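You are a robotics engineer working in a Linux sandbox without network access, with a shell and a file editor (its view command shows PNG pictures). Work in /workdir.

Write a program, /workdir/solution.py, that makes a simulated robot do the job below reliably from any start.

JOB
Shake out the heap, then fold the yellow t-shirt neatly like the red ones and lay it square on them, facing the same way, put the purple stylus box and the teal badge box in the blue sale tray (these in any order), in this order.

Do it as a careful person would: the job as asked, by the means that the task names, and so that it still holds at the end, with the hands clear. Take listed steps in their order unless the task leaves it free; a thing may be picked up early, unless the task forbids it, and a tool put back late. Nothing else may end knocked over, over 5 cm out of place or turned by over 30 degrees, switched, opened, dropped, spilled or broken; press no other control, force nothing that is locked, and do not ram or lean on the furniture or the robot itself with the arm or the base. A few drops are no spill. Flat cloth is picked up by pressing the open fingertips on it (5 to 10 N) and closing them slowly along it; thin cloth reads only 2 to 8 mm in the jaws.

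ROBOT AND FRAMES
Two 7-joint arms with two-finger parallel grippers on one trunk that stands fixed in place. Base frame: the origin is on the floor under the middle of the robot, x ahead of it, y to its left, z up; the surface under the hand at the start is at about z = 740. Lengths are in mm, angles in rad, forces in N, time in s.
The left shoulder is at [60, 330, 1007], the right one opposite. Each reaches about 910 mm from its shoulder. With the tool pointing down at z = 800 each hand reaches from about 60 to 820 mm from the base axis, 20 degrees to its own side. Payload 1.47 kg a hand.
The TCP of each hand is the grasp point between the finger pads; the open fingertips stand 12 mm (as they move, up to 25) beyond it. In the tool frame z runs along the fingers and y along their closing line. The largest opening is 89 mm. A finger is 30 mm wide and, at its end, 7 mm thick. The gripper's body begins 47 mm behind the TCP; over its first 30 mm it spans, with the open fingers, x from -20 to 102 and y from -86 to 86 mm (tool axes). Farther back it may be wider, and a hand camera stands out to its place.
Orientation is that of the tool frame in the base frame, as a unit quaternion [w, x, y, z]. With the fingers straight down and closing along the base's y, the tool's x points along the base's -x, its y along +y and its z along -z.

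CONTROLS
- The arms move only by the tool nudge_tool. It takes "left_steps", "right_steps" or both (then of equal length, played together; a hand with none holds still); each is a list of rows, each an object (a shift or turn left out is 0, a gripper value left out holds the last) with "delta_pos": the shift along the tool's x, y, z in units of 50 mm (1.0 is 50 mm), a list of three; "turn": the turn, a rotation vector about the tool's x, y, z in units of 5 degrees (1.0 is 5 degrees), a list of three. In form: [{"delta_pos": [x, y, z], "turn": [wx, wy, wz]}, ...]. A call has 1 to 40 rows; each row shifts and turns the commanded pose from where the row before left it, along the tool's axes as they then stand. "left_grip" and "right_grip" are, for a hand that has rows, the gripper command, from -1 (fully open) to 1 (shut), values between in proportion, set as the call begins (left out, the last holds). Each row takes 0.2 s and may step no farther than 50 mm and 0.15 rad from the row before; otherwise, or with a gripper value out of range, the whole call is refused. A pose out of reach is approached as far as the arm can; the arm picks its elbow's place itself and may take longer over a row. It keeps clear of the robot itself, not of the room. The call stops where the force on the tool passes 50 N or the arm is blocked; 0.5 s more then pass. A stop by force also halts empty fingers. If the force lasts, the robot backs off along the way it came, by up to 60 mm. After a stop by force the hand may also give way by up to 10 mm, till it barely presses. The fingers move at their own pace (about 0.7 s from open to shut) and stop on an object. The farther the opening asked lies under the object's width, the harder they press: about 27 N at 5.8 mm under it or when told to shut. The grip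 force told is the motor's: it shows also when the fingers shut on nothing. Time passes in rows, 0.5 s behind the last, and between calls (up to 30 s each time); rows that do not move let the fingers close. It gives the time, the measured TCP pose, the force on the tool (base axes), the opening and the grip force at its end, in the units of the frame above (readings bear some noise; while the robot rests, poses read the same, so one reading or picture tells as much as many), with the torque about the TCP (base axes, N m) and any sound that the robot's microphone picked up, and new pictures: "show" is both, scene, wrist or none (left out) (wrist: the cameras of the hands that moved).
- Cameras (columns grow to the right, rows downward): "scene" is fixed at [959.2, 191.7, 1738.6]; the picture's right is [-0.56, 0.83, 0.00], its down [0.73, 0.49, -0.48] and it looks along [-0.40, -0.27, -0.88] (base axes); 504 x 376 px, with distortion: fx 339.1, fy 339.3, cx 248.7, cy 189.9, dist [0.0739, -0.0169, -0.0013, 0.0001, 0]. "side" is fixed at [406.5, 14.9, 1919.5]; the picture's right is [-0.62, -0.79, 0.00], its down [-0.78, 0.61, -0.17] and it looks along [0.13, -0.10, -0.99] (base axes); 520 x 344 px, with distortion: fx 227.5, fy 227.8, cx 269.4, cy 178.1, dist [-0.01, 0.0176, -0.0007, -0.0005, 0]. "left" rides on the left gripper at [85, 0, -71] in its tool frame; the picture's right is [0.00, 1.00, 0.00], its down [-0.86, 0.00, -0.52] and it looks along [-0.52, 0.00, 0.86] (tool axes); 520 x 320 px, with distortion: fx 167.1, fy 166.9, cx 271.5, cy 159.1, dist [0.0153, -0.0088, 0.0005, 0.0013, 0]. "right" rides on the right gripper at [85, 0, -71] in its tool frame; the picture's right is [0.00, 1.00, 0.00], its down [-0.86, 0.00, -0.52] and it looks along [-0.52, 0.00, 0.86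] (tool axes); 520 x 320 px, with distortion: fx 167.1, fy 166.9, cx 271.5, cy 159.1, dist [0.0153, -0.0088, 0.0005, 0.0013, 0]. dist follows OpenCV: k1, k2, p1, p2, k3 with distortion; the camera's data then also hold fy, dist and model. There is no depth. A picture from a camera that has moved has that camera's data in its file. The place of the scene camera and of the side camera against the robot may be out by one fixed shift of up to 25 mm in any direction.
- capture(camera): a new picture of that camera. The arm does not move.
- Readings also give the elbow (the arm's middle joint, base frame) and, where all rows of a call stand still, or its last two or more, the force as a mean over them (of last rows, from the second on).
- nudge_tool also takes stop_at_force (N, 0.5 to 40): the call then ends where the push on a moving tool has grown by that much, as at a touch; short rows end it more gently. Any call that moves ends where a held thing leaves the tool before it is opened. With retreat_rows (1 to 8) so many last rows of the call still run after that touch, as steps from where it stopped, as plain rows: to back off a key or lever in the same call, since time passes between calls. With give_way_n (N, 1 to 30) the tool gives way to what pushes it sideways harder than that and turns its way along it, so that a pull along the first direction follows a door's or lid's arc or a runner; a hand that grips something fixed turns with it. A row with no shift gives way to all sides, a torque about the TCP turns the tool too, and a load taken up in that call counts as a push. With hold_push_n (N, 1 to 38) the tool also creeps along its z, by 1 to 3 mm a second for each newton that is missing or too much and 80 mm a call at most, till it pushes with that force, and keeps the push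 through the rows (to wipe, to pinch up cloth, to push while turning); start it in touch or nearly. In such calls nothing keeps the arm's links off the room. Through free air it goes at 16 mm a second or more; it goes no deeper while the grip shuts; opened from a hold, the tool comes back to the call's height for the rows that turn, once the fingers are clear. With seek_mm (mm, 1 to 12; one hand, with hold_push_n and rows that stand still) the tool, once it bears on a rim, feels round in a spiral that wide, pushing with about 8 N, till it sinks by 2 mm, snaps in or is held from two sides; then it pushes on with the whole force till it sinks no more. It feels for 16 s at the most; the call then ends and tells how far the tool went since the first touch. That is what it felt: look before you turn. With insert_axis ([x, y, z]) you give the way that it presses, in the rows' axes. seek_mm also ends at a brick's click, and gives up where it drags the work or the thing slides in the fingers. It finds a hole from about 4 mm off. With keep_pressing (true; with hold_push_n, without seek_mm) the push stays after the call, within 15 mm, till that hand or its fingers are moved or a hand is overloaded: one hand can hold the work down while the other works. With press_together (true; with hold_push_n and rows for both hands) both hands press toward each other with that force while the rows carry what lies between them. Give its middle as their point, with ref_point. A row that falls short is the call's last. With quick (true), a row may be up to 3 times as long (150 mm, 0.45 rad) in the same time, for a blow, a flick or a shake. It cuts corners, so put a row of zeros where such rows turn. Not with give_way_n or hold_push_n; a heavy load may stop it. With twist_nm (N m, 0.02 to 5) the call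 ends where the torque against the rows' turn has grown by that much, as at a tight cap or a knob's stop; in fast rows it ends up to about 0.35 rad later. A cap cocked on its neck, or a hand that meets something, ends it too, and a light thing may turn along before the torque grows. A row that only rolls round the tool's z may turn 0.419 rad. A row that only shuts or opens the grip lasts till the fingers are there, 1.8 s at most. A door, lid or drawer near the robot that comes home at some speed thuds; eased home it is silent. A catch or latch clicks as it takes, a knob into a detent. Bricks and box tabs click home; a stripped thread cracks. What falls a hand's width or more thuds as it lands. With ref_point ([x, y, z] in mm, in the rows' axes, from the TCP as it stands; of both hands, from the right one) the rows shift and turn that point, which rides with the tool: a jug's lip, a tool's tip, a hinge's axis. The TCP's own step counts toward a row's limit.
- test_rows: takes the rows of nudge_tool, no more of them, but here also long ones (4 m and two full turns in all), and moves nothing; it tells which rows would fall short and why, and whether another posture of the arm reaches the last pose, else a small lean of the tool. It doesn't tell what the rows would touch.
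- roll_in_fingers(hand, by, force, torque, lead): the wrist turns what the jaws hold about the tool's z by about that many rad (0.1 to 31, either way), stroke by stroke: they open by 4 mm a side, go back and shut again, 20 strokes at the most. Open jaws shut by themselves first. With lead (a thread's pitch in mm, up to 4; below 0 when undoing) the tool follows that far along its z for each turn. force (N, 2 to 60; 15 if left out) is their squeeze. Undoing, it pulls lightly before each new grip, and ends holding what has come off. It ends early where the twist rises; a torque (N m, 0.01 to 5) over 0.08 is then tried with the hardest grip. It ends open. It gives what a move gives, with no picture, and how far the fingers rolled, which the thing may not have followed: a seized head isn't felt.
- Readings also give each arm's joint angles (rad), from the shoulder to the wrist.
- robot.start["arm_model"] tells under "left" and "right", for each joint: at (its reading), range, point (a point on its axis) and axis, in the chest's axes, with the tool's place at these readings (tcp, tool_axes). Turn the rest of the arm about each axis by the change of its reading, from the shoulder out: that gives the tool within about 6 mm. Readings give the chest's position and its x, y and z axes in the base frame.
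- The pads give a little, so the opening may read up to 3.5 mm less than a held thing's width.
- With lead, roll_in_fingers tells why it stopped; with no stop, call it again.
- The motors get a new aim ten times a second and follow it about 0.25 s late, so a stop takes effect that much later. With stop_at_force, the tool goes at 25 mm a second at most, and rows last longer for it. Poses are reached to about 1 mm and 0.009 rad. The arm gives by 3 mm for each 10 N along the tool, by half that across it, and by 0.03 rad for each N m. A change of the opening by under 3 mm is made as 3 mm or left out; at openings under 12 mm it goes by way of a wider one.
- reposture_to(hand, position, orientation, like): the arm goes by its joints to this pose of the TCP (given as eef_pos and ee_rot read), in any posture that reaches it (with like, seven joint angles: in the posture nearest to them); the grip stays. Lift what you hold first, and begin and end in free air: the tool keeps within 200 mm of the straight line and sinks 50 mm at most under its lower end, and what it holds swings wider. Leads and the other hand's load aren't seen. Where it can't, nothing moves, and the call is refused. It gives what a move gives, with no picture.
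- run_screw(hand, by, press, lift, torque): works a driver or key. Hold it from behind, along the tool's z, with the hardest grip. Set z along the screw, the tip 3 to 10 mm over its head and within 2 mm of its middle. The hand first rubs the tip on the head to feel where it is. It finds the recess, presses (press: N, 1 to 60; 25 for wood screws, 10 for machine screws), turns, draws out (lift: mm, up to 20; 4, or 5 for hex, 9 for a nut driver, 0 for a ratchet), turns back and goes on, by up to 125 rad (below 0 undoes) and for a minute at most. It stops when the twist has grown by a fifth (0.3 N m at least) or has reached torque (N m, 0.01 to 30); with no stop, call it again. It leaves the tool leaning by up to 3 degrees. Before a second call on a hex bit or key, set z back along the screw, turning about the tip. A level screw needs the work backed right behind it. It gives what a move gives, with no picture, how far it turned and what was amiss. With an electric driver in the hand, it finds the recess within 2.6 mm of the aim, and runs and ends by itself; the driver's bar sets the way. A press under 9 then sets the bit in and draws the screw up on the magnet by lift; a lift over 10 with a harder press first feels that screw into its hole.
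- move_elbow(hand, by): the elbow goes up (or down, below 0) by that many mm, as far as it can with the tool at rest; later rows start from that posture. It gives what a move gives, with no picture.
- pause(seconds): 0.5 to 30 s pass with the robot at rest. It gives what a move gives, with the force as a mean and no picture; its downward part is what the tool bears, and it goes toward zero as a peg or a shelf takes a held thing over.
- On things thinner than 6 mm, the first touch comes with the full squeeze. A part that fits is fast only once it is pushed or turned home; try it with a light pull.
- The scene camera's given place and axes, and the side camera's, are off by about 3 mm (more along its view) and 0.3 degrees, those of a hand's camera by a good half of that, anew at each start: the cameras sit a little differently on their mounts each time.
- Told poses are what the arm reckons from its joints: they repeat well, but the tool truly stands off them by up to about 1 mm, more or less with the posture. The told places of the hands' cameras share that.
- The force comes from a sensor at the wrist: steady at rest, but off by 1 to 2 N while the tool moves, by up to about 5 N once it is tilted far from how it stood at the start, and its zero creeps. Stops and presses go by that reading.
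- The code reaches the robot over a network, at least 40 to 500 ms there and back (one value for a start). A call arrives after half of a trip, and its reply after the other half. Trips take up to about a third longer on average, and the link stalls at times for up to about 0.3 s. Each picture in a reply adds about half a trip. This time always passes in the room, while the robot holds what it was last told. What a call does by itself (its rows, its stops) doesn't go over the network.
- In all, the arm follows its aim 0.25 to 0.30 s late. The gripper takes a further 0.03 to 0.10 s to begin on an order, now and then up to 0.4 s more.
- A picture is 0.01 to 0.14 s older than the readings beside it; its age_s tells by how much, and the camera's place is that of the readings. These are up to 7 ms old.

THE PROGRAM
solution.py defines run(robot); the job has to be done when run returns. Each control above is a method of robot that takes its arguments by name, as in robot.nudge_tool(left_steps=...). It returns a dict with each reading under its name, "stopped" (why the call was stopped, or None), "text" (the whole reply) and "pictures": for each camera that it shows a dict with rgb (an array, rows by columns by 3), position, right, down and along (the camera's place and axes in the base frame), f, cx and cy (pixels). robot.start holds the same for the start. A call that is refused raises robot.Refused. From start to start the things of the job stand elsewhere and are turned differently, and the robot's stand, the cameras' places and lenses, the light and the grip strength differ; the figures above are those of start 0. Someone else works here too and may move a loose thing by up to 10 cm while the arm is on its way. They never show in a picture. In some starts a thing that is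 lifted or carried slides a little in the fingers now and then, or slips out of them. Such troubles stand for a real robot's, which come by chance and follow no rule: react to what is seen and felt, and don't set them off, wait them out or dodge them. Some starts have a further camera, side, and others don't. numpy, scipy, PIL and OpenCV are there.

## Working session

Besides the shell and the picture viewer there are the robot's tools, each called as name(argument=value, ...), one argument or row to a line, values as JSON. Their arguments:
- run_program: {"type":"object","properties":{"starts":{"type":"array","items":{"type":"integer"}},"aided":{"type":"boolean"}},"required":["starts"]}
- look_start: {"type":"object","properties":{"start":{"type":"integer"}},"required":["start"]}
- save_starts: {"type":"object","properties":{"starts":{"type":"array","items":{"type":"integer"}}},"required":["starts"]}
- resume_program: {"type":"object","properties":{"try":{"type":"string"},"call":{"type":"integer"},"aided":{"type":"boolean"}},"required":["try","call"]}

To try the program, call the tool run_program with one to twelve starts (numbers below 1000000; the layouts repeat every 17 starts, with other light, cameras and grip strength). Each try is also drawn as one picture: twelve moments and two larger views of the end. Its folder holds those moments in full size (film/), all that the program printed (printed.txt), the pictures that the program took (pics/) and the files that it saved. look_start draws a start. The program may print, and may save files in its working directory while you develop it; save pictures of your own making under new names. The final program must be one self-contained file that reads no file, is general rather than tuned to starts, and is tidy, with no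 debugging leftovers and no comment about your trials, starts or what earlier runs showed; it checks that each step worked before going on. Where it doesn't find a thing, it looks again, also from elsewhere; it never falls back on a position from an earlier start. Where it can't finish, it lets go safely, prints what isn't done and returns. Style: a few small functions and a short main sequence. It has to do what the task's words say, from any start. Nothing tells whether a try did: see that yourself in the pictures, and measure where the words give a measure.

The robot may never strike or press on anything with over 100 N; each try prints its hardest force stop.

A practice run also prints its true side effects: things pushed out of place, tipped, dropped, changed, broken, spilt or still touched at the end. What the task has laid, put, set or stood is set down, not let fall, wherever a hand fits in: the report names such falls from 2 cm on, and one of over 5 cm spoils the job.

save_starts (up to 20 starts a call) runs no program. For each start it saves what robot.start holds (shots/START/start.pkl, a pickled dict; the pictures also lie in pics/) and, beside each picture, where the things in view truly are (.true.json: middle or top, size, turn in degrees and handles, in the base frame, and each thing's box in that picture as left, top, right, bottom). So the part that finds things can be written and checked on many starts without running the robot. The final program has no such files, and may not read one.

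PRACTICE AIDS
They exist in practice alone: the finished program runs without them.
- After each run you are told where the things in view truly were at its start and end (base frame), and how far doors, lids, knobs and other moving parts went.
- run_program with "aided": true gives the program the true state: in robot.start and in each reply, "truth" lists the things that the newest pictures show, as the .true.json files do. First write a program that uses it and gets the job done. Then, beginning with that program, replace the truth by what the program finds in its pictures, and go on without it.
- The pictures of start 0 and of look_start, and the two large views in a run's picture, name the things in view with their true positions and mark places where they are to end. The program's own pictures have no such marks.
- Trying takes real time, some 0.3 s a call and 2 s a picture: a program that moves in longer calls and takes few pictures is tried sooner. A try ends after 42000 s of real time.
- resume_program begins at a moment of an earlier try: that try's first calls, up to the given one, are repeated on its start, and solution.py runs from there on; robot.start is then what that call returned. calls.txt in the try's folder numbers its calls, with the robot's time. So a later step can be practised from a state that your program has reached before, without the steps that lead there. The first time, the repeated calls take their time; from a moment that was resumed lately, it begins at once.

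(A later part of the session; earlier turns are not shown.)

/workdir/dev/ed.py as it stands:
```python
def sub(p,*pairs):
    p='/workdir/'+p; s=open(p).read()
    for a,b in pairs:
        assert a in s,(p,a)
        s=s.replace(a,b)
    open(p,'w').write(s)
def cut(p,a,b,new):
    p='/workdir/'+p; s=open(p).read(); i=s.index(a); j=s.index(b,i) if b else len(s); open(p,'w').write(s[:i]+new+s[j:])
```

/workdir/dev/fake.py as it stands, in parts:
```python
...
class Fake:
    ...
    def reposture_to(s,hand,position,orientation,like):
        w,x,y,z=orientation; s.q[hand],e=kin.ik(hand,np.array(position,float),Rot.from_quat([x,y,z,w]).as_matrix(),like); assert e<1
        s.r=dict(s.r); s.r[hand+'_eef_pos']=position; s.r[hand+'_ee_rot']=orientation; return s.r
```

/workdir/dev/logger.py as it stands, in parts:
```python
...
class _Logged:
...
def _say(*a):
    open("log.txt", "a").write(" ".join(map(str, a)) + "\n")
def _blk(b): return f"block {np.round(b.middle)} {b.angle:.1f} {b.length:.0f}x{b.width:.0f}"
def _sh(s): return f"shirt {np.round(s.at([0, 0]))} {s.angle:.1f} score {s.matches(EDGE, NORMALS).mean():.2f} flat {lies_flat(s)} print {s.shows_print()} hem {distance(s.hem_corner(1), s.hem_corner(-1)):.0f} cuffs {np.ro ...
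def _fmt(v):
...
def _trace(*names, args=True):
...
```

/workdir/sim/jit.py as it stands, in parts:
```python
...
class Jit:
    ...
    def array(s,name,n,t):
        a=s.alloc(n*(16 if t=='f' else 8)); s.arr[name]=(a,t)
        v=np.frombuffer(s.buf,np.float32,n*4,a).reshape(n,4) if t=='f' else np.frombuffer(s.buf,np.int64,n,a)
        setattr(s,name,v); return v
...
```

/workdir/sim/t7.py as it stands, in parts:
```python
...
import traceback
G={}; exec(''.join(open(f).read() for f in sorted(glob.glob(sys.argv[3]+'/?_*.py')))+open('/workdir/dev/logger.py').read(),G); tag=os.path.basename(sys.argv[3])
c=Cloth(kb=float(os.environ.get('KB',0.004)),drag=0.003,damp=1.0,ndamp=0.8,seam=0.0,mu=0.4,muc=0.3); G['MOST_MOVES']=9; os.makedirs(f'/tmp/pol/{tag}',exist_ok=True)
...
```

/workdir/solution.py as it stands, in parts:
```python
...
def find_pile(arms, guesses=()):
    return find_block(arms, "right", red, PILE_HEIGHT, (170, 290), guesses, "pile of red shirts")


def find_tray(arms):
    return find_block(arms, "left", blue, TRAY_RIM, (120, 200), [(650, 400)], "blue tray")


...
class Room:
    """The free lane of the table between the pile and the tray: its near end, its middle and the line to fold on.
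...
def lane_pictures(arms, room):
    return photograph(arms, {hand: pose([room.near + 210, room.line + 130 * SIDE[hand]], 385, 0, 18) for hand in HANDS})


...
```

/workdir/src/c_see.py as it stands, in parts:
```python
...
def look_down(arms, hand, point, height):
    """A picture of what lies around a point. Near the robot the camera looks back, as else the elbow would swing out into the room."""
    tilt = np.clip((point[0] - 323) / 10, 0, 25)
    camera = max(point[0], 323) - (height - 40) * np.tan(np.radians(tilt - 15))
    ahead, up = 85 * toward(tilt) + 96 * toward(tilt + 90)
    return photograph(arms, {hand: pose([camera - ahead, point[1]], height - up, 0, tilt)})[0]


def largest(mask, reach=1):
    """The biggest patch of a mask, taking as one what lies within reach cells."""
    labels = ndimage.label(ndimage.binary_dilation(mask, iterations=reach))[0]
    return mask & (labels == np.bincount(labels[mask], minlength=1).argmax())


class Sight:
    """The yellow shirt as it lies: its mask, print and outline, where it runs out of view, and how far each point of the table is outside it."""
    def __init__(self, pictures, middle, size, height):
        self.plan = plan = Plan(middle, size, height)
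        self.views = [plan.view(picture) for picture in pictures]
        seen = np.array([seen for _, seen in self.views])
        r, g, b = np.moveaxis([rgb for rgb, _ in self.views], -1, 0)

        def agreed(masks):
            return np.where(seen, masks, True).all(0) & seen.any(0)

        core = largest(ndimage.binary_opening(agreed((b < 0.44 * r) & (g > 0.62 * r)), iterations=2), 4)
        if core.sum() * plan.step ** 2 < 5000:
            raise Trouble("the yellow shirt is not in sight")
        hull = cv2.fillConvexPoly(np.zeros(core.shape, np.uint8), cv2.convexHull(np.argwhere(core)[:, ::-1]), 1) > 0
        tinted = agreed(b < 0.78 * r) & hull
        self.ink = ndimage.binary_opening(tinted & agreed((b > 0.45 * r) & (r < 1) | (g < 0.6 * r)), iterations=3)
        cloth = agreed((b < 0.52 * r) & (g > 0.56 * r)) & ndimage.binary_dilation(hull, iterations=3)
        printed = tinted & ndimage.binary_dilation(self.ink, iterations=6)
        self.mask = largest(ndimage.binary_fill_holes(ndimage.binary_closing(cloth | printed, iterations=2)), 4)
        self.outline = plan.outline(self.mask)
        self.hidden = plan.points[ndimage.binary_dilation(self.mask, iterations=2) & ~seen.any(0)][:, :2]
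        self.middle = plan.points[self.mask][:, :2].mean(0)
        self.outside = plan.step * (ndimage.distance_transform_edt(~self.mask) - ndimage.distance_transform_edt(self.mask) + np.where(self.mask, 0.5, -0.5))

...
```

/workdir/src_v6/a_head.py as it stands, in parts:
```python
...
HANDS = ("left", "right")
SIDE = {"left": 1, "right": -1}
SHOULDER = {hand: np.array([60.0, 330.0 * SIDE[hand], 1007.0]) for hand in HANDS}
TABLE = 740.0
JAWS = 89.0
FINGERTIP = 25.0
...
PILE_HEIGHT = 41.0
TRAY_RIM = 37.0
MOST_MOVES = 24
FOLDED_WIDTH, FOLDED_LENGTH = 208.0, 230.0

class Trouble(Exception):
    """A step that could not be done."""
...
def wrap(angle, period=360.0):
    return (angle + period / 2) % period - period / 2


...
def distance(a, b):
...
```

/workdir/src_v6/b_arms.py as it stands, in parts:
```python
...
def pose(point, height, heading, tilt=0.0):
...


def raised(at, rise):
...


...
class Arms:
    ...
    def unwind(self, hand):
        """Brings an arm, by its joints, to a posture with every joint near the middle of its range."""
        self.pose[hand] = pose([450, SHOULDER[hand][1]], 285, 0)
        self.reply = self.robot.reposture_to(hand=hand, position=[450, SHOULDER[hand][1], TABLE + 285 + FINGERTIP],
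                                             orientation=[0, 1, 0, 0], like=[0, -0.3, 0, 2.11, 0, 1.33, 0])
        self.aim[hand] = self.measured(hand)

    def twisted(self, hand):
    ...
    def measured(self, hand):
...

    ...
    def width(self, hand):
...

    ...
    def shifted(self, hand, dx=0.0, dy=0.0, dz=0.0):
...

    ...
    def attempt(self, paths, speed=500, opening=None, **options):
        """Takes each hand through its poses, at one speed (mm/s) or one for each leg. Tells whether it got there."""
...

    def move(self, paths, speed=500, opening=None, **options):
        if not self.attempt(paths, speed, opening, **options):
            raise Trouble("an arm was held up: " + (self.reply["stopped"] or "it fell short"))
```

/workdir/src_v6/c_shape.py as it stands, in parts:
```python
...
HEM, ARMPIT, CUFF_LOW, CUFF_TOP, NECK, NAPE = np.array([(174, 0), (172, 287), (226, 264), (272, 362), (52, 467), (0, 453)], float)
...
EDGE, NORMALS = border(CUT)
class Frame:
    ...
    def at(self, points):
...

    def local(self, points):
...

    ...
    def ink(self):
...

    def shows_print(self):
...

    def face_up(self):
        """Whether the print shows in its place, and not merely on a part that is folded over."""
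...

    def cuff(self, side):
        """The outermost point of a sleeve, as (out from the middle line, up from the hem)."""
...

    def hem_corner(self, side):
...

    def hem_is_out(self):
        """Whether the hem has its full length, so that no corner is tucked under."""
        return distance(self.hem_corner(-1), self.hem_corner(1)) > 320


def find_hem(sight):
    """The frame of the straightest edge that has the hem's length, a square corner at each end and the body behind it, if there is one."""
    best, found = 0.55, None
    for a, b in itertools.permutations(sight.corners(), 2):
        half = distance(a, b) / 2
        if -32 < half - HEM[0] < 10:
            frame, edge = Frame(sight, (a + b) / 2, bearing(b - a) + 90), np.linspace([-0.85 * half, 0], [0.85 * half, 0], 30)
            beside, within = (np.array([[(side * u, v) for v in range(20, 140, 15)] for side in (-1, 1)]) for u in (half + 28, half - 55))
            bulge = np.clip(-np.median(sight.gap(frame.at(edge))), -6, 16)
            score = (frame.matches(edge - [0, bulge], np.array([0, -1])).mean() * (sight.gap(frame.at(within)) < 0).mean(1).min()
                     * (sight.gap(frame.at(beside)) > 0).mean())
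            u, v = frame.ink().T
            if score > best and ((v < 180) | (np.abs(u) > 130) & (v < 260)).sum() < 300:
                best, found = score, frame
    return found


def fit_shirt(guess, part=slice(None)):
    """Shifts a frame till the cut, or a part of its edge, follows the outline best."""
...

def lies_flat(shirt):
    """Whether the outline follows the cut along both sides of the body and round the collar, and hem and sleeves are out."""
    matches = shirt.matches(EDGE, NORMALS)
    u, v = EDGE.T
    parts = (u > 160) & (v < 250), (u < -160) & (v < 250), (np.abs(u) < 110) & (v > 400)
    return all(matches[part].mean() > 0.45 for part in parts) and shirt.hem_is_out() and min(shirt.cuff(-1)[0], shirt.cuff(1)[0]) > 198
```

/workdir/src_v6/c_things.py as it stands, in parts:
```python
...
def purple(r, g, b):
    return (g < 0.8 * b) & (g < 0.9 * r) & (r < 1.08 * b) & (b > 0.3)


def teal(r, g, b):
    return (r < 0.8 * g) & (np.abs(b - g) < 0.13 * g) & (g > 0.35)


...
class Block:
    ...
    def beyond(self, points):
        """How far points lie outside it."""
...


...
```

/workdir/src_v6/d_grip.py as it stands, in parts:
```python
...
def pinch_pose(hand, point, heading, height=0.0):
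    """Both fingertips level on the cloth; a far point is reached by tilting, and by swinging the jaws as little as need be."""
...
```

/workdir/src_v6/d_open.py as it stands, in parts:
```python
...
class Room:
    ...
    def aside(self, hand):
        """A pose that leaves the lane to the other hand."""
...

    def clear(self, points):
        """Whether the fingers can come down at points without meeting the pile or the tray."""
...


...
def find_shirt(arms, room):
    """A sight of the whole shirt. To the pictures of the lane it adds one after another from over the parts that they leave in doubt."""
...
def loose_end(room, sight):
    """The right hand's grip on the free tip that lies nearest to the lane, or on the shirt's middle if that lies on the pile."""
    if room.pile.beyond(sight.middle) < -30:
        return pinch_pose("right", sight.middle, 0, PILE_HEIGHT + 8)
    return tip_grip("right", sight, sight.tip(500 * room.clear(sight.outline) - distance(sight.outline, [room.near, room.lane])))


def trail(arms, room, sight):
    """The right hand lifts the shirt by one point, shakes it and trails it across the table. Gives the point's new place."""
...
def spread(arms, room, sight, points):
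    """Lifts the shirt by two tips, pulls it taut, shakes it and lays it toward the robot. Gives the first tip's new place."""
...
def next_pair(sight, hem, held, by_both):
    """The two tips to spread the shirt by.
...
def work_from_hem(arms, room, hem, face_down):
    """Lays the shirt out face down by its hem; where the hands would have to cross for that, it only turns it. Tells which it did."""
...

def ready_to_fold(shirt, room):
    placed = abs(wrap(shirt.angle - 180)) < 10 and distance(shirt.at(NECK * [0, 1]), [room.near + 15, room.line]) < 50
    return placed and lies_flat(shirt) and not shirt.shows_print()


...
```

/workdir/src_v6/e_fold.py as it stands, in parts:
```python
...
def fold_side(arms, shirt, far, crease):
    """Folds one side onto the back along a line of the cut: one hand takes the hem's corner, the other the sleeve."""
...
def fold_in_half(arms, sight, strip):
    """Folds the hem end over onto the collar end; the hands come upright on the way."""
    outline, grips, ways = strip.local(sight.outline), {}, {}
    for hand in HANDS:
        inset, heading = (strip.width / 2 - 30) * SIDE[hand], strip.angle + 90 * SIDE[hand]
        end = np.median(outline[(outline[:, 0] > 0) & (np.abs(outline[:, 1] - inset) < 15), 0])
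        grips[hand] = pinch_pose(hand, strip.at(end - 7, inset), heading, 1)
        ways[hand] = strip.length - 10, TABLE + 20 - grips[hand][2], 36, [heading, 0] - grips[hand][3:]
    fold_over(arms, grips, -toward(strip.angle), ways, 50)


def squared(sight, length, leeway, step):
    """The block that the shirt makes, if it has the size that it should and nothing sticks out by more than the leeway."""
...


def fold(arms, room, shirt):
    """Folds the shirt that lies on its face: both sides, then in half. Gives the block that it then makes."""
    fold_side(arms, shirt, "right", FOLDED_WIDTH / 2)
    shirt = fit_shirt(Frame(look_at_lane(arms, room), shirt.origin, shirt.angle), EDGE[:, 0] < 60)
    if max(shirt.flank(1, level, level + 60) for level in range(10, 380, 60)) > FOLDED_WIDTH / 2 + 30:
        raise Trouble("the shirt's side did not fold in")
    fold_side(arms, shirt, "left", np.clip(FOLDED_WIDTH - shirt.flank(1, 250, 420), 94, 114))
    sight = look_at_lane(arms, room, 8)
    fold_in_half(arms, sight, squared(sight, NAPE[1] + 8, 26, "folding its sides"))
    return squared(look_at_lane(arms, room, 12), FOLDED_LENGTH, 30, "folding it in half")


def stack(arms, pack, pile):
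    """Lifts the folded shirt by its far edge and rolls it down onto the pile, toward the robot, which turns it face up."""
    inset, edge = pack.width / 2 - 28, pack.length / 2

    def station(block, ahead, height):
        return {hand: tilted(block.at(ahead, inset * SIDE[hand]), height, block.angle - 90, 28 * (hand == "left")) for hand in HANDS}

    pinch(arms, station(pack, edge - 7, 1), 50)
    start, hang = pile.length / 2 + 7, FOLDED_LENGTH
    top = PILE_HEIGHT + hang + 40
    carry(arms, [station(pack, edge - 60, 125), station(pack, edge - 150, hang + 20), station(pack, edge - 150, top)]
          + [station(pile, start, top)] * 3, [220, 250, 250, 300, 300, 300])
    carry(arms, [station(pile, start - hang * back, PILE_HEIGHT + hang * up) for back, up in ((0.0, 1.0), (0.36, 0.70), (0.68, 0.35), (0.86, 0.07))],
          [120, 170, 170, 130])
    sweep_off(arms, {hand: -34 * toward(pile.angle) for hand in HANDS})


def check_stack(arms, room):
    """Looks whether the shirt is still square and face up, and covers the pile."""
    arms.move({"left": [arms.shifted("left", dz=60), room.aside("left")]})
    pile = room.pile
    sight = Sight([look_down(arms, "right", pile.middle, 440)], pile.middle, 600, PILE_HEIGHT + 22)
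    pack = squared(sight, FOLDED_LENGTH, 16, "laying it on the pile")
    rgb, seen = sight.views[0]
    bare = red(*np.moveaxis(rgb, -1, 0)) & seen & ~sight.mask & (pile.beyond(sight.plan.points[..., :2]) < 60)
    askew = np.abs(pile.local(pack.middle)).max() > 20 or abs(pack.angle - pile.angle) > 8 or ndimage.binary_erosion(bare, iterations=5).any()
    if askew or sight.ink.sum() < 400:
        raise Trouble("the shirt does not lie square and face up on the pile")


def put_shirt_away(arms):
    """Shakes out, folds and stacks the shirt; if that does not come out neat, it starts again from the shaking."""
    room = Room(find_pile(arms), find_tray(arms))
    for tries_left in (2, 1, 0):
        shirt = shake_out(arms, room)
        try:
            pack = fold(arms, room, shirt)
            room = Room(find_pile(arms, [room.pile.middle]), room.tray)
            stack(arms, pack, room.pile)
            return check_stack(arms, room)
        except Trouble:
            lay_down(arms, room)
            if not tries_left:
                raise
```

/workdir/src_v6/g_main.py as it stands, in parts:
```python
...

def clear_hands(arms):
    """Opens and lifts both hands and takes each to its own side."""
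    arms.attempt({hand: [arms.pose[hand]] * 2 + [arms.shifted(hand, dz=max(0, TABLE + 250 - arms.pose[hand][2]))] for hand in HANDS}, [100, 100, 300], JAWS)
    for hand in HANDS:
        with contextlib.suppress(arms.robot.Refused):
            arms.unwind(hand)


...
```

```bash
cd /workdir; PYTHONPATH=dev python3 - <<'E'
from ed import *
sub('src/a_head.py',('MOST_MOVES = 24','MOST_MOVES = 32'),('208.0, 230.0','203.0, 236.0'))
sub('src/b_arms.py',('''        self.pose[hand] = pose([450, SHOULDER[hand][1]], 285, 0)
        self.reply = self.robot.reposture_to(hand=hand, position=[450, SHOULDER[hand][1], TABLE + 285 + FINGERTIP],
                                             orientation=[0, 1, 0, 0], like=[0, -0.3, 0, 2.11, 0, 1.33, 0])
        self.aim[hand] = self.measured(hand)
''','''        rest = pose([450, SHOULDER[hand][1]], 285, 0)
        self.reply = self.robot.reposture_to(hand=hand, position=raised(rest, FINGERTIP)[:3].tolist(),
                                             orientation=[0, 1, 0, 0], like=[0, -0.3, 0, 2.11, 0, 1.33, 0])
        self.pose[hand], self.aim[hand] = rest, self.measured(hand)
'''),('''or "it fell short"))
''','''or "it fell short"))


def clear_hands(arms, hands=HANDS):
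    """Opens and lifts the hands and takes each to its own side."""
    for hand in hands:
        up = arms.shifted(hand, dz=max(0, TABLE + 220 - arms.pose[hand][2]))
        arms.attempt({hand: [arms.pose[hand]] * 2 + [up]}, [100, 100, 300], np.clip(arms.width(hand) + 12, 60, JAWS))
    for hand in hands:
        with contextlib.suppress(arms.robot.Refused):
            arms.unwind(hand)

'''))
sub('src/c_see.py',('''        core = largest(ndimage.binary_opening(agreed((b < 0.44 * r) & (g > 0.62 * r)), iterations=2), 4)''',
'''        glaring = (b < 0.75 * r) & (g - b > 0.7 * (r - b)) & (g < 1.05 * r) & (g > 1)
        core = largest(ndimage.binary_opening(agreed((b < 0.44 * r) & (g > 0.62 * r) | glaring), iterations=2), 4)'''),
('agreed((b < 0.52 * r) & (g > 0.56 * r)) &','agreed((b < 0.52 * r) & (g > 0.56 * r) | glaring) &'))
sub('src/c_things.py',('(g < 0.8 * b) & (g < 0.9 * r) & (r < 1.08 * b)','(g < 0.84 * b) & (g < 0.9 * r) & (r < 1.1 * b)'),
('(r < 0.8 * g) & (np.abs(b - g) < 0.13 * g) & (g > 0.35)','(r < 0.85 * g) & (np.abs(b - g) < 0.35 * (g - r)) & (g > 0.35)'))
cut('src/c_shape.py','    def hem_is_out','def find_hem','''    def hem_length(self):
        """It is short where a corner is tucked under or front and back have rolled against each other."""
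        return distance(self.hem_corner(-1), self.hem_corner(1))


''')
cut('src/c_shape.py','def lies_flat',None,'''def lies_flat(shirt, leniency):
    """Whether the outline follows the cut along both sides of the body and round the collar, and hem and sleeves are out."""
    matches = shirt.matches(EDGE, NORMALS)
    u, v = EDGE.T
    parts = (u > 160) & (v < 250), (u < -160) & (v < 250), (np.abs(u) < 110) & (v > 400)
    return (all(matches[part].mean() > 0.45 - 0.15 * leniency for part in parts) and shirt.hem_length() > 320 - 15 * leniency
            and min(shirt.cuff(-1)[0], shirt.cuff(1)[0]) > 202 - 30 * leniency)
''')
sub('src/d_open.py',('''    if room.pile.beyond(sight.middle) < -30:
        return pinch_pose("right", sight.middle, 0, PILE_HEIGHT + 8)''','''    if room.pile.beyond(sight.middle) < 0:
        return pinch_pose("right", room.pile.middle, 0, PILE_HEIGHT + 8)'''))
cut('src/d_open.py','def ready_to_fold',None,'''def ready_to_fold(shirt, room, leniency):
    placed = abs(wrap(shirt.angle - 180)) < 10 and distance(shirt.at(NECK * [0, 1]), [room.near + 15, room.line]) < 50
    return placed and lies_flat(shirt, leniency) and not shirt.shows_print()


def shake_out(arms, room):
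    """Works the shirt open till it lies flat on its face with the collar toward the robot.

    What hangs lowest is a corner, so each spread gives a better pair of points for the next, till the whole hem shows.
    Then it is laid out by hem and shoulders in turn. Where that leads nowhere, it is trailed and begun afresh.
    """
    last, moves, failures = (None, False), [], 0
    for count in range(MOST_MOVES):
        sight = find_shirt(arms, room)
        hem, before = find_hem(sight), moves[-1] if moves else None
        if hem and before == "laid" and ready_to_fold(fit_shirt(hem), room, count / MOST_MOVES):
            return fit_shirt(hem)
        if hem and hem.hem_length() < 325 and moves.count("spread") == len(moves) < 5:
            hem = None
        pair = next_pair(sight, hem, *last)
        hopeful = failures < 2 and abs(sight.middle[1] - room.lane) < 260 and moves.count("laid") < 4 and len(moves) < 14
        try:
            if hopeful and hem and (before != "laid" or hem.face_up()):
                moves.append(work_from_hem(arms, room, hem, before == "turned" or not hem.face_up()))
                last = None, False
            elif hopeful and distance(*pair) > 200 and room.clear(pair).all():
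                last = spread(arms, room, sight, pair)
                moves.append("spread")
            else:
                last, moves = trail(arms, room, sight), []
            failures = 0
        except Trouble:
            failures += 1
            last = last if lay_down(arms, room) else (None, False)
    raise Trouble("the shirt could not be spread out flat")


def lay_down(arms, room):
    """Lets go of the cloth; a hand that has lifted it brings it down in the lane first. Tells whether the cloth stayed where it was."""
    lifted = [hand for hand in HANDS if 0.8 < arms.width(hand) < 20 and arms.pose[hand][2] > TABLE + 90]
    clear_hands(arms, [hand for hand in HANDS if hand not in lifted])
    if lifted:
        spots = {hand: np.array([room.near + 250, room.lane + 120 * SIDE[hand]]) for hand in lifted}
        arms.attempt({hand: [pose(spot + [120, 0], arms.pose[hand][2] - TABLE, arms.pose[hand][3]), pose(spot, 40, arms.pose[hand][3])]
                      for hand, spot in spots.items()}, 300)
        clear_hands(arms, lifted)
    return not lifted
''')
sub('src/e_fold.py',('strip.length - 10, TABLE + 20','strip.length + 16, TABLE + 24'),
('fold_side(arms, shirt, "right", FOLDED_WIDTH / 2)','fold_side(arms, shirt, "right", FOLDED_WIDTH / 2 + 11)'),
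('FOLDED_WIDTH / 2 + 30:','FOLDED_WIDTH / 2 + 40:'),
('250, 420), 94, 114)','250, 420), 92, 110)'),
('FOLDED_LENGTH, 30, "folding it in half"','FOLDED_LENGTH + 4, 40, "folding it in half"'),
('pile.length / 2 + 7, FOLDED_LENGTH','pile.length / 2 + 24, FOLDED_LENGTH'),
('((0.0, 1.0), (0.36, 0.70), (0.68, 0.35), (0.86, 0.07))','((0.0, 1.0), (0.38, 0.70), (0.72, 0.35), (0.91, 0.08))'),
('for tries_left in (2, 1, 0):','for tries_left in (3, 2, 1, 0):'))
cut('src/e_fold.py','def check_stack','def put_shirt_away','''def check_stack(arms, room):
    """Looks whether the shirt is still square and face up, and its four edges are over those of the pile."""
    arms.move({"left": [arms.shifted("left", dz=60), room.aside("left")]})
    pile = room.pile
    sight = Sight([look_down(arms, "right", pile.middle, 440)], pile.middle, 600, PILE_HEIGHT + 22)
    pack = squared(sight, FOLDED_LENGTH, 15, "laying it on the pile")
    outline = pile.local(sight.outline)
    misses = np.array([outline.max(0), -outline.min(0)]) - [FOLDED_LENGTH / 2 + 4, FOLDED_WIDTH / 2 + 8]
    if np.abs(misses).max() > 18 or pack.length < FOLDED_LENGTH - 12 or abs(pack.angle - pile.angle) > 7 or sight.ink.sum() < 400:
        raise Trouble("the shirt does not lie square and face up on the pile")


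''')
cut('src/g_main.py','def clear_hands','def run','')
sub('dev/logger.py',('flat {lies_flat(s)}','flat {lies_flat(s, 0)}'))
E
cat src/g_main.py; tail -c 200 src/b_arms.py; head -5 src/c_see.py; cat dev/x6.py | head -30
```

```text
# ---------------------------------------------------------------- the job

def run(robot):
    arms = Arms(robot)
    steps = [("shaking out, folding and stacking the yellow t-shirt", put_shirt_away, ())]
    steps += [(f"putting the {name} in the tray", sell_box, (name, side)) for name, side in zip(BOXES, (-1, 1))]
    for title, step, details in steps:
        try:
            step(arms, *details)
        except (Trouble, robot.Refused) as trouble:
            print(f"Not done: {title} ({trouble})")
            clear_hands(arms)
 [arms.pose[hand]] * 2 + [up]}, [100, 100, 300], np.clip(arms.width(hand) + 12, 60, JAWS))
    for hand in hands:
        with contextlib.suppress(arms.robot.Refused):
            arms.unwind(hand)


# ---------------------------------------------------------------- pictures

def project(picture, points):
    """The pixels at which a camera sees points; those behind it or far aside land outside the picture."""
    rays = points - np.asarray(picture["position"])

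def check_cloth(arms, hands): pass
_play = Arms.play
def play(self, rows, opening, options):
    options = {k: v for k, v in options.items() if k != "show" or not DRY}
    ok = _play(self, rows, opening, options)
    _say("      q", ok, *[f"{h[0]} {np.round(self.pose[h][3:]).astype(int).tolist()} {np.round(self.reply[h + '_joint angles'], 1).tolist()}".replace(", ", ",") + " e" + str(np.round(self.reply.get(h + "_elbow", 0)).astype(int).tolist()).replace(" ", "") for h in rows])
    return ok
Arms.play = play
DRY = False
class FakeSight:
    def __init__(s, outline): s.outline = outline
def look(arms, room):
    poses = {hand: pose([room.near + 210, room.line + 130 * SIDE[hand]], 385, 0, 18) for hand in HANDS}
    arms.attempt({hand: [raised(arms.pose[hand], max(0, TABLE + 200 - arms.pose[hand][2])), at, at] for hand, at in poses.items()}, 600, JAWS)
def run(robot):
    global TABLE, DRY
    robot = _Logged(robot)
    try:
        arms = Arms(robot)
        room = Room(find_pile(arms), find_tray(arms)); _say("room", room.near, room.line, room.lane, _fmt(room.pile), _fmt(find_tray(arms)))
        for name in BOXES:
            with contextlib.suppress(Trouble): _say(name, _fmt(locate_box(arms, name)))
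        _say(_fmt(find_shirt(arms, room)))
        DRY = True; TABLE = 752.0
        for dx, dy in ((0, 0),):
            look(arms, room)
            f = Frame(None, np.array([room.near + 487 + dx, room.line + dy]), 180.0); f.sight = FakeSight(f.at(border(CUT, 2)[0]))
            if not dx:
                fold_side(arms, f, "right", 104); look(arms, room)
```

```bash
cd /workdir; cat > dev/x8.py <<'E'

_trace("pick_box", "place_box", "put_aside")
_trace("find_shirt", "find_pile", "find_tray", "locate_box", "find_box", args=False)
def put_shirt_away(arms):
    room = Room(find_pile(arms), find_tray(arms)); _say("room", room.near, room.line, room.lane)
    find_shirt(arms, room); lane_pictures(arms, room)
    for x in (100, -20, -45, -65):
        _say("reach", arms.attempt({hand: pose([room.near + x, room.line + 72 * SIDE[hand]], 24, 90 * SIDE[hand]) for hand in HANDS}, 300, 36))
    clear_hands(arms)
_run = run
def run(robot):
    try: _run(_Logged(robot))
    except Exception: _say(_tb.format_exc())
E
cat src/?_*.py dev/logger.py dev/x8.py > solution.py; python3 -c "import solution"
```

```text
(no output)
```

run_program(
  starts=[38,42,116,115,114,100,107,103,112,109,108,105],
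  aided=true,
)

```text
start 38: the program ran to its end; ended at 102 s after 45 calls; force stops 0; side effects: none; picture: runs/019_start38/film.png
truly, at the start (base frame, mm): yellow t-shirt middle [675.0, -559.0, 775.0], its own corners (two of the hem, then the upper outer ends) [[595.0, -566.0, 742.0], [667.0, -537.0, 741.0], [706.0, -654.0, 741.0], [605.0, -495.0, 743.0]], the middle of its top edge [775.0, -597.0, 742.0], 17% lying open; purple stylus box middle [518.0, 279.0, 761.0], turned -88.0 degrees; sale tray top [638.0, 277.0, 753.0], turned -91.0 degrees; teal badge box middle [379.0, 303.0, 760.0], turned 151.0 degrees; sale board middle [558.0, 278.0, 744.0], turned -91.0 degrees; folded red t-shirt middle [341.0, -504.0, 771.0], turned -88.0 degrees; blue sale tray middle [638.0, 277.0, 763.0], turned -91.0 degrees; folded red t-shirt middle [350.0, -511.0, 750.0], turned -91.0 degrees
truly, at the end (base frame, mm): yellow t-shirt middle [675.0, -559.0, 775.0], its own corners (two of the hem, then the upper outer ends) [[595.0, -566.0, 742.0], [667.0, -537.0, 741.0], [706.0, -654.0, 741.0], [605.0, -495.0, 743.0]], the middle of its top edge [775.0, -597.0, 742.0], 17% lying open; purple stylus box middle [641.0, 246.0, 765.0], turned -1.0 degrees; sale tray top [639.0, 276.0, 753.0], turned -91.0 degrees; teal badge box middle [645.0, 310.0, 767.0], turned 179.0 degrees; sale board middle [558.0, 278.0, 744.0], turned -91.0 degrees; blue sale tray middle [639.0, 276.0, 763.0], turned -91.0 degrees; folded red t-shirt middle [341.0, -504.0, 771.0], turned -88.0 degrees; folded red t-shirt middle [350.0, -511.0, 750.0], turned -91.0 degrees; green shorts middle [614.0, 514.0, 773.0], its own corners (two of the hem, then the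 upper outer ends) [[604.0, 468.0, 741.0], [734.0, 477.0, 741.0], [733.0, 582.0, 746.0], [584.0, 607.0, 742.0]], the middle of its top edge [690.0, 534.0, 741.0], 18% lying open

start 42: the program ran to its end; ended at 84 s after 39 calls; force stops 0; side effects: none; picture: runs/019_start42/film.png
truly, at the start (base frame, mm): yellow t-shirt middle [753.0, -395.0, 775.0], its own corners (two of the hem, then the upper outer ends) [[675.0, -373.0, 742.0], [753.0, -372.0, 741.0], [748.0, -495.0, 741.0], [709.0, -311.0, 743.0]], the middle of its top edge [832.0, -466.0, 742.0], 17% lying open; purple stylus box middle [600.0, 398.0, 761.0], turned -94.0 degrees; sale tray top [719.0, 384.0, 753.0], turned -97.0 degrees; teal badge box middle [460.0, 459.0, 759.0], turned -9.0 degrees; sale board middle [640.0, 393.0, 744.0], turned -97.0 degrees; blue sale tray middle [719.0, 384.0, 763.0], turned -97.0 degrees
truly, at the end (base frame, mm): yellow t-shirt middle [753.0, -395.0, 775.0], its own corners (two of the hem, then the upper outer ends) [[675.0, -373.0, 742.0], [753.0, -372.0, 741.0], [748.0, -495.0, 741.0], [709.0, -311.0, 743.0]], the middle of its top edge [832.0, -466.0, 742.0], 17% lying open; purple stylus box middle [714.0, 355.0, 765.0], turned -7.0 degrees; sale tray top [719.0, 384.0, 753.0], turned -97.0 degrees; teal badge box middle [728.0, 418.0, 767.0], turned -6.0 degrees; sale board middle [640.0, 393.0, 744.0], turned -97.0 degrees; folded red t-shirt middle [449.0, -447.0, 771.0], turned -88.0 degrees; blue sale tray middle [719.0, 384.0, 763.0], turned -97.0 degrees; folded red t-shirt middle [458.0, -454.0, 750.0], turned -91.0 degrees; green shorts middle [714.0, 614.0, 773.0], its own corners (two of the hem,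 then the upper outer ends) [[704.0, 568.0, 741.0], [834.0, 577.0, 741.0], [833.0, 682.0, 746.0], [684.0, 707.0, 742.0]], the middle of its top edge [790.0, 634.0, 741.0], 18% lying open

start 116: the program ran to its end; ended at 87 s after 39 calls; force stops 0; side effects: none; picture: runs/019_start116/film.png
truly, at the start (base frame, mm): yellow t-shirt middle [775.0, -324.0, 775.0], its own corners (two of the hem, then the upper outer ends) [[700.0, -293.0, 742.0], [778.0, -302.0, 741.0], [756.0, -423.0, 741.0], [743.0, -235.0, 743.0]], the middle of its top edge [844.0, -405.0, 742.0], 17% lying open; purple stylus box middle [611.0, 453.0, 761.0], turned -81.0 degrees; sale tray top [730.0, 466.0, 753.0], turned -84.0 degrees; teal badge box middle [525.0, 542.0, 761.0], turned -69.0 degrees; folded red t-shirt middle [452.0, -320.0, 771.0], turned -87.0 degrees; sale board middle [651.0, 458.0, 744.0], turned -84.0 degrees; folded red t-shirt middle [462.0, -325.0, 750.0], turned -90.0 degrees; blue sale tray middle [730.0, 466.0, 763.0], turned -84.0 degrees
truly, at the end (base frame, mm): yellow t-shirt middle [775.0, -324.0, 775.0], its own corners (two of the hem, then the upper outer ends) [[700.0, -293.0, 742.0], [778.0, -302.0, 741.0], [756.0, -423.0, 741.0], [743.0, -235.0, 743.0]], the middle of its top edge [844.0, -405.0, 742.0], 17% lying open; purple stylus box middle [734.0, 436.0, 765.0], turned 6.0 degrees; sale tray top [731.0, 466.0, 753.0], turned -84.0 degrees; teal badge box middle [722.0, 499.0, 767.0], turned -174.0 degrees; folded red t-shirt middle [452.0, -320.0, 771.0], turned -87.0 degrees; sale board middle [651.0, 458.0, 744.0], turned -84.0 degrees; folded red t-shirt middle [462.0, -325.0, 750.0], turned -90.0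 degrees; blue sale tray middle [731.0, 466.0, 763.0], turned -84.0 degrees; green shorts middle [714.0, 714.0, 773.0], its own corners (two of the hem, then the upper outer ends) [[704.0, 668.0, 741.0], [834.0, 677.0, 741.0], [833.0, 782.0, 746.0], [684.0, 807.0, 742.0]], the middle of its top edge [790.0, 734.0, 741.0], 18% lying open

start 115: the program ran to its end; ended at 87 s after 39 calls; force stops 0; side effects: none; picture: runs/019_start115/film.png
truly, at the start (base frame, mm): yellow t-shirt middle [783.0, -328.0, 775.0], its own corners (two of the hem, then the upper outer ends) [[711.0, -291.0, 742.0], [788.0, -306.0, 741.0], [758.0, -425.0, 741.0], [758.0, -237.0, 743.0]], the middle of its top edge [846.0, -414.0, 742.0], 17% lying open; purple stylus box middle [614.0, 472.0, 761.0], turned -88.0 degrees; sale tray top [734.0, 469.0, 753.0], turned -91.0 degrees; teal badge box middle [492.0, 491.0, 763.0], turned -16.0 degrees; sale board middle [654.0, 471.0, 744.0], turned -91.0 degrees; blue sale tray middle [734.0, 469.0, 763.0], turned -91.0 degrees; folded red t-shirt middle [455.0, -318.0, 771.0], turned -86.0 degrees; folded red t-shirt middle [468.0, -322.0, 750.0], turned -88.0 degrees
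truly, at the end (base frame, mm): yellow t-shirt middle [783.0, -328.0, 775.0], its own corners (two of the hem, then the upper outer ends) [[711.0, -291.0, 742.0], [788.0, -306.0, 741.0], [758.0, -425.0, 741.0], [758.0, -237.0, 743.0]], the middle of its top edge [846.0, -414.0, 742.0], 17% lying open; purple stylus box middle [734.0, 438.0, 765.0], turned -2.0 degrees; sale tray top [735.0, 469.0, 753.0], turned -91.0 degrees; teal badge box middle [743.0, 503.0, 767.0], turned -1.0 degrees; folded red t-shirt middle [455.0, -318.0, 771.0], turned -86.0 degrees; sale board middle [654.0, 471.0, 744.0], turned -91.0 degrees; folded red t-shirt middle [468.0, -322.0, 750.0], turned -88.0 degrees; blue sale tray middle [735.0, 469.0, 763.0], turned -91.0 degrees; green shorts middle [714.0, 714.0, 773.0], its own corners (two of the hem, then the upper outer ends) [[704.0, 668.0, 741.0], [834.0, 677.0, 741.0], [833.0, 782.0, 746.0], [684.0, 807.0, 742.0]], the middle of its top edge [790.0, 734.0, 741.0], 18% lying open

start 114: the program ran to its end; ended at 95 s after 38 calls; force stops 0; side effects: none; picture: runs/019_start114/film.png
truly, at the start (base frame, mm): yellow t-shirt middle [729.0, -388.0, 775.0], its own corners (two of the hem, then the upper outer ends) [[657.0, -352.0, 742.0], [734.0, -366.0, 741.0], [705.0, -485.0, 741.0], [703.0, -297.0, 743.0]], the middle of its top edge [793.0, -473.0, 742.0], 17% lying open; purple stylus box middle [568.0, 374.0, 761.0], turned -92.0 degrees; sale tray top [687.0, 364.0, 753.0], turned -95.0 degrees; teal badge box middle [451.0, 381.0, 763.0], turned 163.0 degrees; folded red t-shirt middle [407.0, -409.0, 771.0], turned -87.0 degrees; folded red t-shirt middle [419.0, -415.0, 750.0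], turned -89.0 degrees; sale board middle [607.0, 371.0, 744.0], turned -95.0 degrees
truly, at the end (base frame, mm): yellow t-shirt middle [729.0, -388.0, 775.0], its own corners (two of the hem, then the upper outer ends) [[657.0, -352.0, 742.0], [734.0, -366.0, 741.0], [705.0, -485.0, 741.0], [703.0, -297.0, 743.0]], the middle of its top edge [793.0, -473.0, 742.0], 17% lying open; purple stylus box middle [686.0, 331.0, 765.0], turned -6.0 degrees; sale tray top [688.0, 364.0, 753.0], turned -95.0 degrees; teal badge box middle [691.0, 396.0, 767.0], turned 176.0 degrees; folded red t-shirt middle [407.0, -409.0, 771.0], turned -87.0 degrees; sale board middle [607.0, 371.0, 744.0], turned -95.0 degrees; blue sale tray middle [688.0, 364.0, 763.0], turned -95.0 degrees; folded red t-shirt middle [419.0, -415.0, 750.0], turned -89.0 degrees; green shorts middle [664.0, 614.0, 773.0], its own corners (two of the hem, then the upper outer ends) [[654.0, 568.0, 741.0], [784.0, 577.0, 741.0], [783.0, 682.0, 746.0], [634.0, 707.0, 742.0]], the middle of its top edge [740.0, 634.0, 741.0], 18% lying open

start 100: the program ran to its end; ended at 99 s after 38 calls; force stops 0; side effects: none; picture: runs/019_start100/film.png
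truly, at the start (base frame, mm): yellow t-shirt middle [751.0, -345.0, 775.0], its own corners (two of the hem, then the upper outer ends) [[675.0, -373.0, 742.0], [738.0, -326.0, 741.0], [805.0, -429.0, 741.0], [667.0, -302.0, 743.0]], the middle of its top edge [857.0, -357.0, 742.0], 18% lying open; purple stylus box middle [555.0, 480.0, 761.0], turned -87.0 degrees; sale tray top [675.0, 480.0, 753.0], turned -90.0 degrees; teal badge box middle [484.0, 519.0, 763.0], turned -109.0 degrees; folded red t-shirt middle [412.0, -330.0, 771.0], turned -93.0 degrees
truly, at the end (base frame, mm): yellow t-shirt middle [751.0, -345.0, 775.0], its own corners (two of the hem, then the upper outer ends) [[675.0, -373.0, 742.0], [738.0, -326.0, 741.0], [805.0, -429.0, 741.0], [667.0, -302.0, 743.0]], the middle of its top edge [857.0, -357.0, 742.0], 18% lying open; purple stylus box middle [678.0, 446.0, 765.0], turned 1.0 degrees; sale tray top [676.0, 481.0, 753.0], turned -90.0 degrees; teal badge box middle [679.0, 512.0, 767.0], turned -178.0 degrees; folded red t-shirt middle [412.0, -330.0, 771.0], turned -93.0 degrees; sale board middle [595.0, 480.0, 744.0], turned -90.0 degrees; folded red t-shirt middle [421.0, -341.0, 750.0], turned -95.0 degrees; blue sale tray middle [676.0, 481.0, 763.0], turned -90.0 degrees; green shorts middle [664.0, 714.0, 773.0], its own corners (two of the hem, then the upper outer ends) [[654.0, 668.0, 741.0], [784.0, 677.0, 741.0], [783.0, 782.0, 746.0], [634.0, 807.0, 742.0]], the middle of its top edge [740.0, 734.0, 741.0], 18% lying open

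start 107: the program ran to its end; ended at 98 s after 45 calls; force stops 0; side effects: none; picture: runs/019_start107/film.png
truly, at the start (base frame, mm): yellow t-shirt middle [710.0, -351.0, 775.0], its own corners (two of the hem, then the upper outer ends) [[632.0, -331.0, 742.0], [710.0, -328.0, 741.0], [708.0, -451.0, 741.0], [665.0, -268.0, 743.0]], the middle of its top edge [792.0, -419.0, 742.0], 18% lying open; purple stylus box middle [551.0, 422.0, 761.0], turned -81.0 degrees; sale tray top [670.0, 434.0, 753.0], turned -84.0 degrees; teal badge box middle [410.0, 482.0, 761.0], turned -168.0 degrees; folded red t-shirt middle [393.0, -370.0, 771.0], turned -91.0 degrees; folded red t-shirt middle [402.0, -379.0, 750.0], turned -94.0 degrees
truly, at the end (base frame, mm): yellow t-shirt middle [710.0, -351.0, 775.0], its own corners (two of the hem, then the upper outer ends) [[632.0, -331.0, 742.0], [710.0, -328.0, 741.0], [708.0, -451.0, 741.0], [665.0, -268.0, 743.0]], the middle of its top edge [792.0, -419.0, 742.0], 18% lying open; purple stylus box middle [674.0, 406.0, 765.0], turned 7.0 degrees; sale tray top [670.0, 434.0, 753.0], turned -84.0 degrees; teal badge box middle [670.0, 472.0, 767.0], turned -174.0 degrees; folded red t-shirt middle [393.0, -370.0, 771.0], turned -91.0 degrees; sale board middle [591.0, 426.0, 744.0], turned -84.0 degrees; blue sale tray middle [670.0, 434.0, 763.0], turned -84.0 degrees; folded red t-shirt middle [402.0, -379.0, 750.0], turned -94.0 degrees; green shorts middle [664.0, 664.0, 773.0], its own corners (two of the hem, then the upper outer ends) [[654.0, 618.0, 741.0], [784.0, 627.0, 741.0], [783.0, 732.0, 746.0], [634.0, 757.0, 742.0]], the middle of its top edge [740.0, 684.0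, 741.0], 18% lying open

start 103: the program ran to its end; ended at 89 s after 38 calls; force stops 0; side effects: none; picture: runs/019_start103/film.png
truly, at the start (base frame, mm): yellow t-shirt middle [751.0, -399.0, 775.0], its own corners (two of the hem, then the upper outer ends) [[671.0, -405.0, 742.0], [744.0, -377.0, 741.0], [780.0, -494.0, 741.0], [682.0, -334.0, 743.0]], the middle of its top edge [850.0, -439.0, 742.0], 17% lying open; purple stylus box middle [565.0, 405.0, 761.0], turned -87.0 degrees; sale tray top [685.0, 405.0, 753.0], turned -90.0 degrees; teal badge box middle [307.0, 415.0, 754.0], turned 68.0 degrees; sale board middle [605.0, 405.0, 744.0], turned -90.0 degrees; blue sale tray middle [685.0, 405.0, 763.0], turned -90.0 degrees; folded red t-shirt middle [395.0, -360.0, 771.0], turned -88.0 degrees
truly, at the end (base frame, mm): yellow t-shirt middle [751.0, -399.0, 775.0], its own corners (two of the hem, then the upper outer ends) [[671.0, -405.0, 742.0], [744.0, -377.0, 741.0], [780.0, -494.0, 741.0], [682.0, -334.0, 743.0]], the middle of its top edge [850.0, -439.0, 742.0], 17% lying open; purple stylus box middle [688.0, 370.0, 765.0], turned 0.0 degrees; sale tray top [685.0, 405.0, 753.0], turned -90.0 degrees; teal badge box middle [679.0, 441.0, 767.0], turned 1.0 degrees; folded red t-shirt middle [395.0, -360.0, 771.0], turned -88.0 degrees; sale board middle [605.0, 405.0, 744.0], turned -90.0 degrees; blue sale tray middle [685.0, 405.0, 763.0], turned -90.0 degrees; folded red t-shirt middle [405.0, -367.0, 750.0], turned -91.0 degrees; green shorts middle [664.0, 664.0, 773.0], its own corners (two of the hem, then the upper outer ends) [[654.0, 618.0, 741.0], [784.0, 627.0, 741.0], [783.0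, 732.0, 746.0], [634.0, 757.0, 742.0]], the middle of its top edge [740.0, 684.0, 741.0], 18% lying open

start 112: the program ran to its end; ended at 84 s after 38 calls; force stops 0; side effects: none; picture: runs/019_start112/film.png
truly, at the start (base frame, mm): yellow t-shirt middle [725.0, -372.0, 775.0], its own corners (two of the hem, then the upper outer ends) [[649.0, -399.0, 742.0], [712.0, -353.0, 741.0], [779.0, -457.0, 741.0], [641.0, -328.0, 743.0]], the middle of its top edge [831.0, -384.0, 742.0], 17% lying open; purple stylus box middle [565.0, 405.0, 761.0], turned -87.0 degrees; sale tray top [685.0, 405.0, 753.0], turned -90.0 degrees; teal badge box middle [307.0, 344.0, 754.0], turned 70.0 degrees; sale board middle [605.0, 405.0, 744.0], turned -90.0 degrees; folded red t-shirt middle [402.0, -364.0, 771.0], turned -90.0 degrees; blue sale tray middle [685.0, 405.0, 763.0], turned -90.0 degrees; folded red t-shirt middle [411.0, -373.0, 750.0], turned -93.0 degrees
truly, at the end (base frame, mm): yellow t-shirt middle [725.0, -372.0, 775.0], its own corners (two of the hem, then the upper outer ends) [[649.0, -399.0, 742.0], [712.0, -353.0, 741.0], [779.0, -457.0, 741.0], [641.0, -328.0, 743.0]], the middle of its top edge [831.0, -384.0, 742.0], 17% lying open; purple stylus box middle [684.0, 376.0, 765.0], turned 0.0 degrees; sale tray top [686.0, 405.0, 753.0], turned -90.0 degrees; teal badge box middle [686.0, 440.0, 767.0], turned 0.0 degrees; folded red t-shirt middle [402.0, -364.0, 771.0], turned -90.0 degrees; sale board middle [605.0, 405.0, 744.0], turned -90.0 degrees; folded red t-shirt middle [411.0, -373.0, 750.0], turned -93.0 degrees; blue sale tray middle [686.0, 405.0, 763.0], turned -90.0 degrees; green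 shorts middle [664.0, 664.0, 773.0], its own corners (two of the hem, then the upper outer ends) [[654.0, 618.0, 741.0], [784.0, 627.0, 741.0], [783.0, 732.0, 746.0], [634.0, 757.0, 742.0]], the middle of its top edge [740.0, 684.0, 741.0], 18% lying open

start 109: the program ran to its end; ended at 89 s after 39 calls; force stops 0; side effects: none; picture: runs/019_start109/film.png
truly, at the start (base frame, mm): yellow t-shirt middle [777.0, -361.0, 775.0], its own corners (two of the hem, then the upper outer ends) [[697.0, -354.0, 742.0], [773.0, -338.0, 741.0], [790.0, -460.0, 741.0], [719.0, -286.0, 743.0]], the middle of its top edge [868.0, -417.0, 742.0], 17% lying open; purple stylus box middle [601.0, 428.0, 761.0], turned -92.0 degrees; sale tray top [720.0, 419.0, 753.0], turned -95.0 degrees; teal badge box middle [513.0, 463.0, 763.0], turned 56.0 degrees; sale board middle [641.0, 425.0, 744.0], turned -95.0 degrees; blue sale tray middle [720.0, 419.0, 763.0], turned -95.0 degrees; folded red t-shirt middle [461.0, -392.0, 771.0], turned -85.0 degrees; folded red t-shirt middle [475.0, -396.0, 750.0], turned -88.0 degrees; green shorts middle [714.0, 664.0, 773.0], its own corners (two of the hem, then the upper outer ends) [[704.0, 618.0, 741.0], [834.0, 627.0, 741.0], [833.0, 732.0, 746.0], [684.0, 757.0, 742.0]], the middle of its top edge [790.0, 684.0, 741.0], 18% lying open
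truly, at the end (base frame, mm): yellow t-shirt middle [777.0, -361.0, 775.0], its own corners (two of the hem, then the upper outer ends) [[697.0, -354.0, 742.0], [773.0, -338.0, 741.0], [790.0, -460.0, 741.0], [719.0, -286.0, 743.0]], the middle of its top edge [868.0, -417.0, 742.0], 17% lying open; purple stylus box middle [719.0, 390.0, 765.0], turned -5.0 degrees; sale tray top [720.0, 419.0, 753.0], turned -95.0 degrees; teal badge box middle [720.0, 453.0, 767.0], turned -4.0 degrees; folded red t-shirt middle [461.0, -392.0, 771.0], turned -85.0 degrees; sale board middle [641.0, 425.0, 744.0], turned -95.0 degrees; blue sale tray middle [720.0, 419.0, 763.0], turned -95.0 degrees; folded red t-shirt middle [475.0, -396.0, 750.0], turned -88.0 degrees; green shorts middle [714.0, 664.0, 773.0], its own corners (two of the hem, then the upper outer ends) [[704.0, 618.0, 741.0], [834.0, 627.0, 741.0], [833.0, 732.0, 746.0], [684.0, 757.0, 742.0]], the middle of its top edge [790.0, 684.0, 741.0], 18% lying open

start 108: the program ran to its end; ended at 86 s after 39 calls; force stops 0; side effects: none; picture: runs/019_start108/film.png
truly, at the start (base frame, mm): yellow t-shirt middle [790.0, -454.0, 775.0], its own corners (two of the hem, then the upper outer ends) [[711.0, -469.0, 742.0], [780.0, -433.0, 741.0], [830.0, -546.0, 741.0], [714.0, -398.0, 743.0]], the middle of its top edge [893.0, -483.0, 742.0], 17% lying open; purple stylus box middle [615.0, 355.0, 761.0], turned -87.0 degrees; sale tray top [735.0, 355.0, 753.0], turned -90.0 degrees; teal badge box middle [459.0, 395.0, 759.0], turned 42.0 degrees; folded red t-shirt middle [442.0, -417.0, 771.0], turned -89.0 degrees; folded red t-shirt middle [452.0, -424.0, 750.0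], turned -92.0 degrees; sale board middle [655.0, 355.0, 744.0], turned -90.0 degrees
truly, at the end (base frame, mm): yellow t-shirt middle [790.0, -454.0, 775.0], its own corners (two of the hem, then the upper outer ends) [[711.0, -469.0, 742.0], [780.0, -433.0, 741.0], [830.0, -546.0, 741.0], [714.0, -398.0, 743.0]], the middle of its top edge [893.0, -483.0, 742.0], 17% lying open; purple stylus box middle [734.0, 323.0, 765.0], turned -1.0 degrees; sale tray top [735.0, 355.0, 753.0], turned -90.0 degrees; teal badge box middle [735.0, 388.0, 767.0], turned -1.0 degrees; folded red t-shirt middle [442.0, -417.0, 771.0], turned -89.0 degrees; sale board middle [655.0, 355.0, 744.0], turned -90.0 degrees; blue sale tray middle [735.0, 355.0, 763.0], turned -90.0 degrees; folded red t-shirt middle [452.0, -424.0, 750.0], turned -92.0 degrees; green shorts middle [714.0, 614.0, 773.0], its own corners (two of the hem, then the upper outer ends) [[704.0, 568.0, 741.0], [834.0, 577.0, 741.0], [833.0, 682.0, 746.0], [684.0, 707.0, 742.0]], the middle of its top edge [790.0, 634.0, 741.0], 18% lying open

start 105: the program ran to its end; ended at 95 s after 39 calls; force stops 0; side effects: none; picture: runs/019_start105/film.png
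truly, at the start (base frame, mm): yellow t-shirt middle [673.0, -539.0, 775.0], its own corners (two of the hem, then the upper outer ends) [[593.0, -546.0, 742.0], [665.0, -517.0, 741.0], [704.0, -634.0, 741.0], [603.0, -475.0, 743.0]], the middle of its top edge [773.0, -577.0, 742.0], 17% lying open; purple stylus box middle [510.0, 259.0, 761.0], turned -81.0 degrees; sale tray top [629.0, 272.0, 753.0], turned -84.0 degrees; teal badge box middle [394.0, 303.0, 763.0], turned 65.0 degrees; sale board middle [550.0, 264.0, 744.0], turned -84.0 degrees; blue sale tray middle [629.0, 272.0, 763.0], turned -84.0 degrees; folded red t-shirt middle [357.0, -535.0, 771.0], turned -94.0 degrees; folded red t-shirt middle [366.0, -548.0, 750.0], turned -97.0 degrees
truly, at the end (base frame, mm): yellow t-shirt middle [673.0, -539.0, 775.0], its own corners (two of the hem, then the upper outer ends) [[593.0, -546.0, 742.0], [665.0, -517.0, 741.0], [704.0, -634.0, 741.0], [603.0, -475.0, 743.0]], the middle of its top edge [773.0, -577.0, 742.0], 17% lying open; purple stylus box middle [635.0, 243.0, 765.0], turned -174.0 degrees; sale tray top [630.0, 272.0, 753.0], turned -84.0 degrees; teal badge box middle [630.0, 309.0, 767.0], turned 6.0 degrees; sale board middle [550.0, 263.0, 744.0], turned -84.0 degrees; blue sale tray middle [630.0, 272.0, 763.0], turned -84.0 degrees; folded red t-shirt middle [357.0, -535.0, 771.0], turned -94.0 degrees; green shorts middle [614.0, 514.0, 773.0], its own corners (two of the hem, then the upper outer ends) [[604.0, 468.0, 741.0], [734.0, 477.0, 741.0], [733.0, 582.0, 746.0], [584.0, 607.0, 742.0]], the middle of its top edge [690.0, 534.0, 741.0], 18% lying open; folded red t-shirt middle [366.0, -548.0, 750.0], turned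 -97.0 degrees
```

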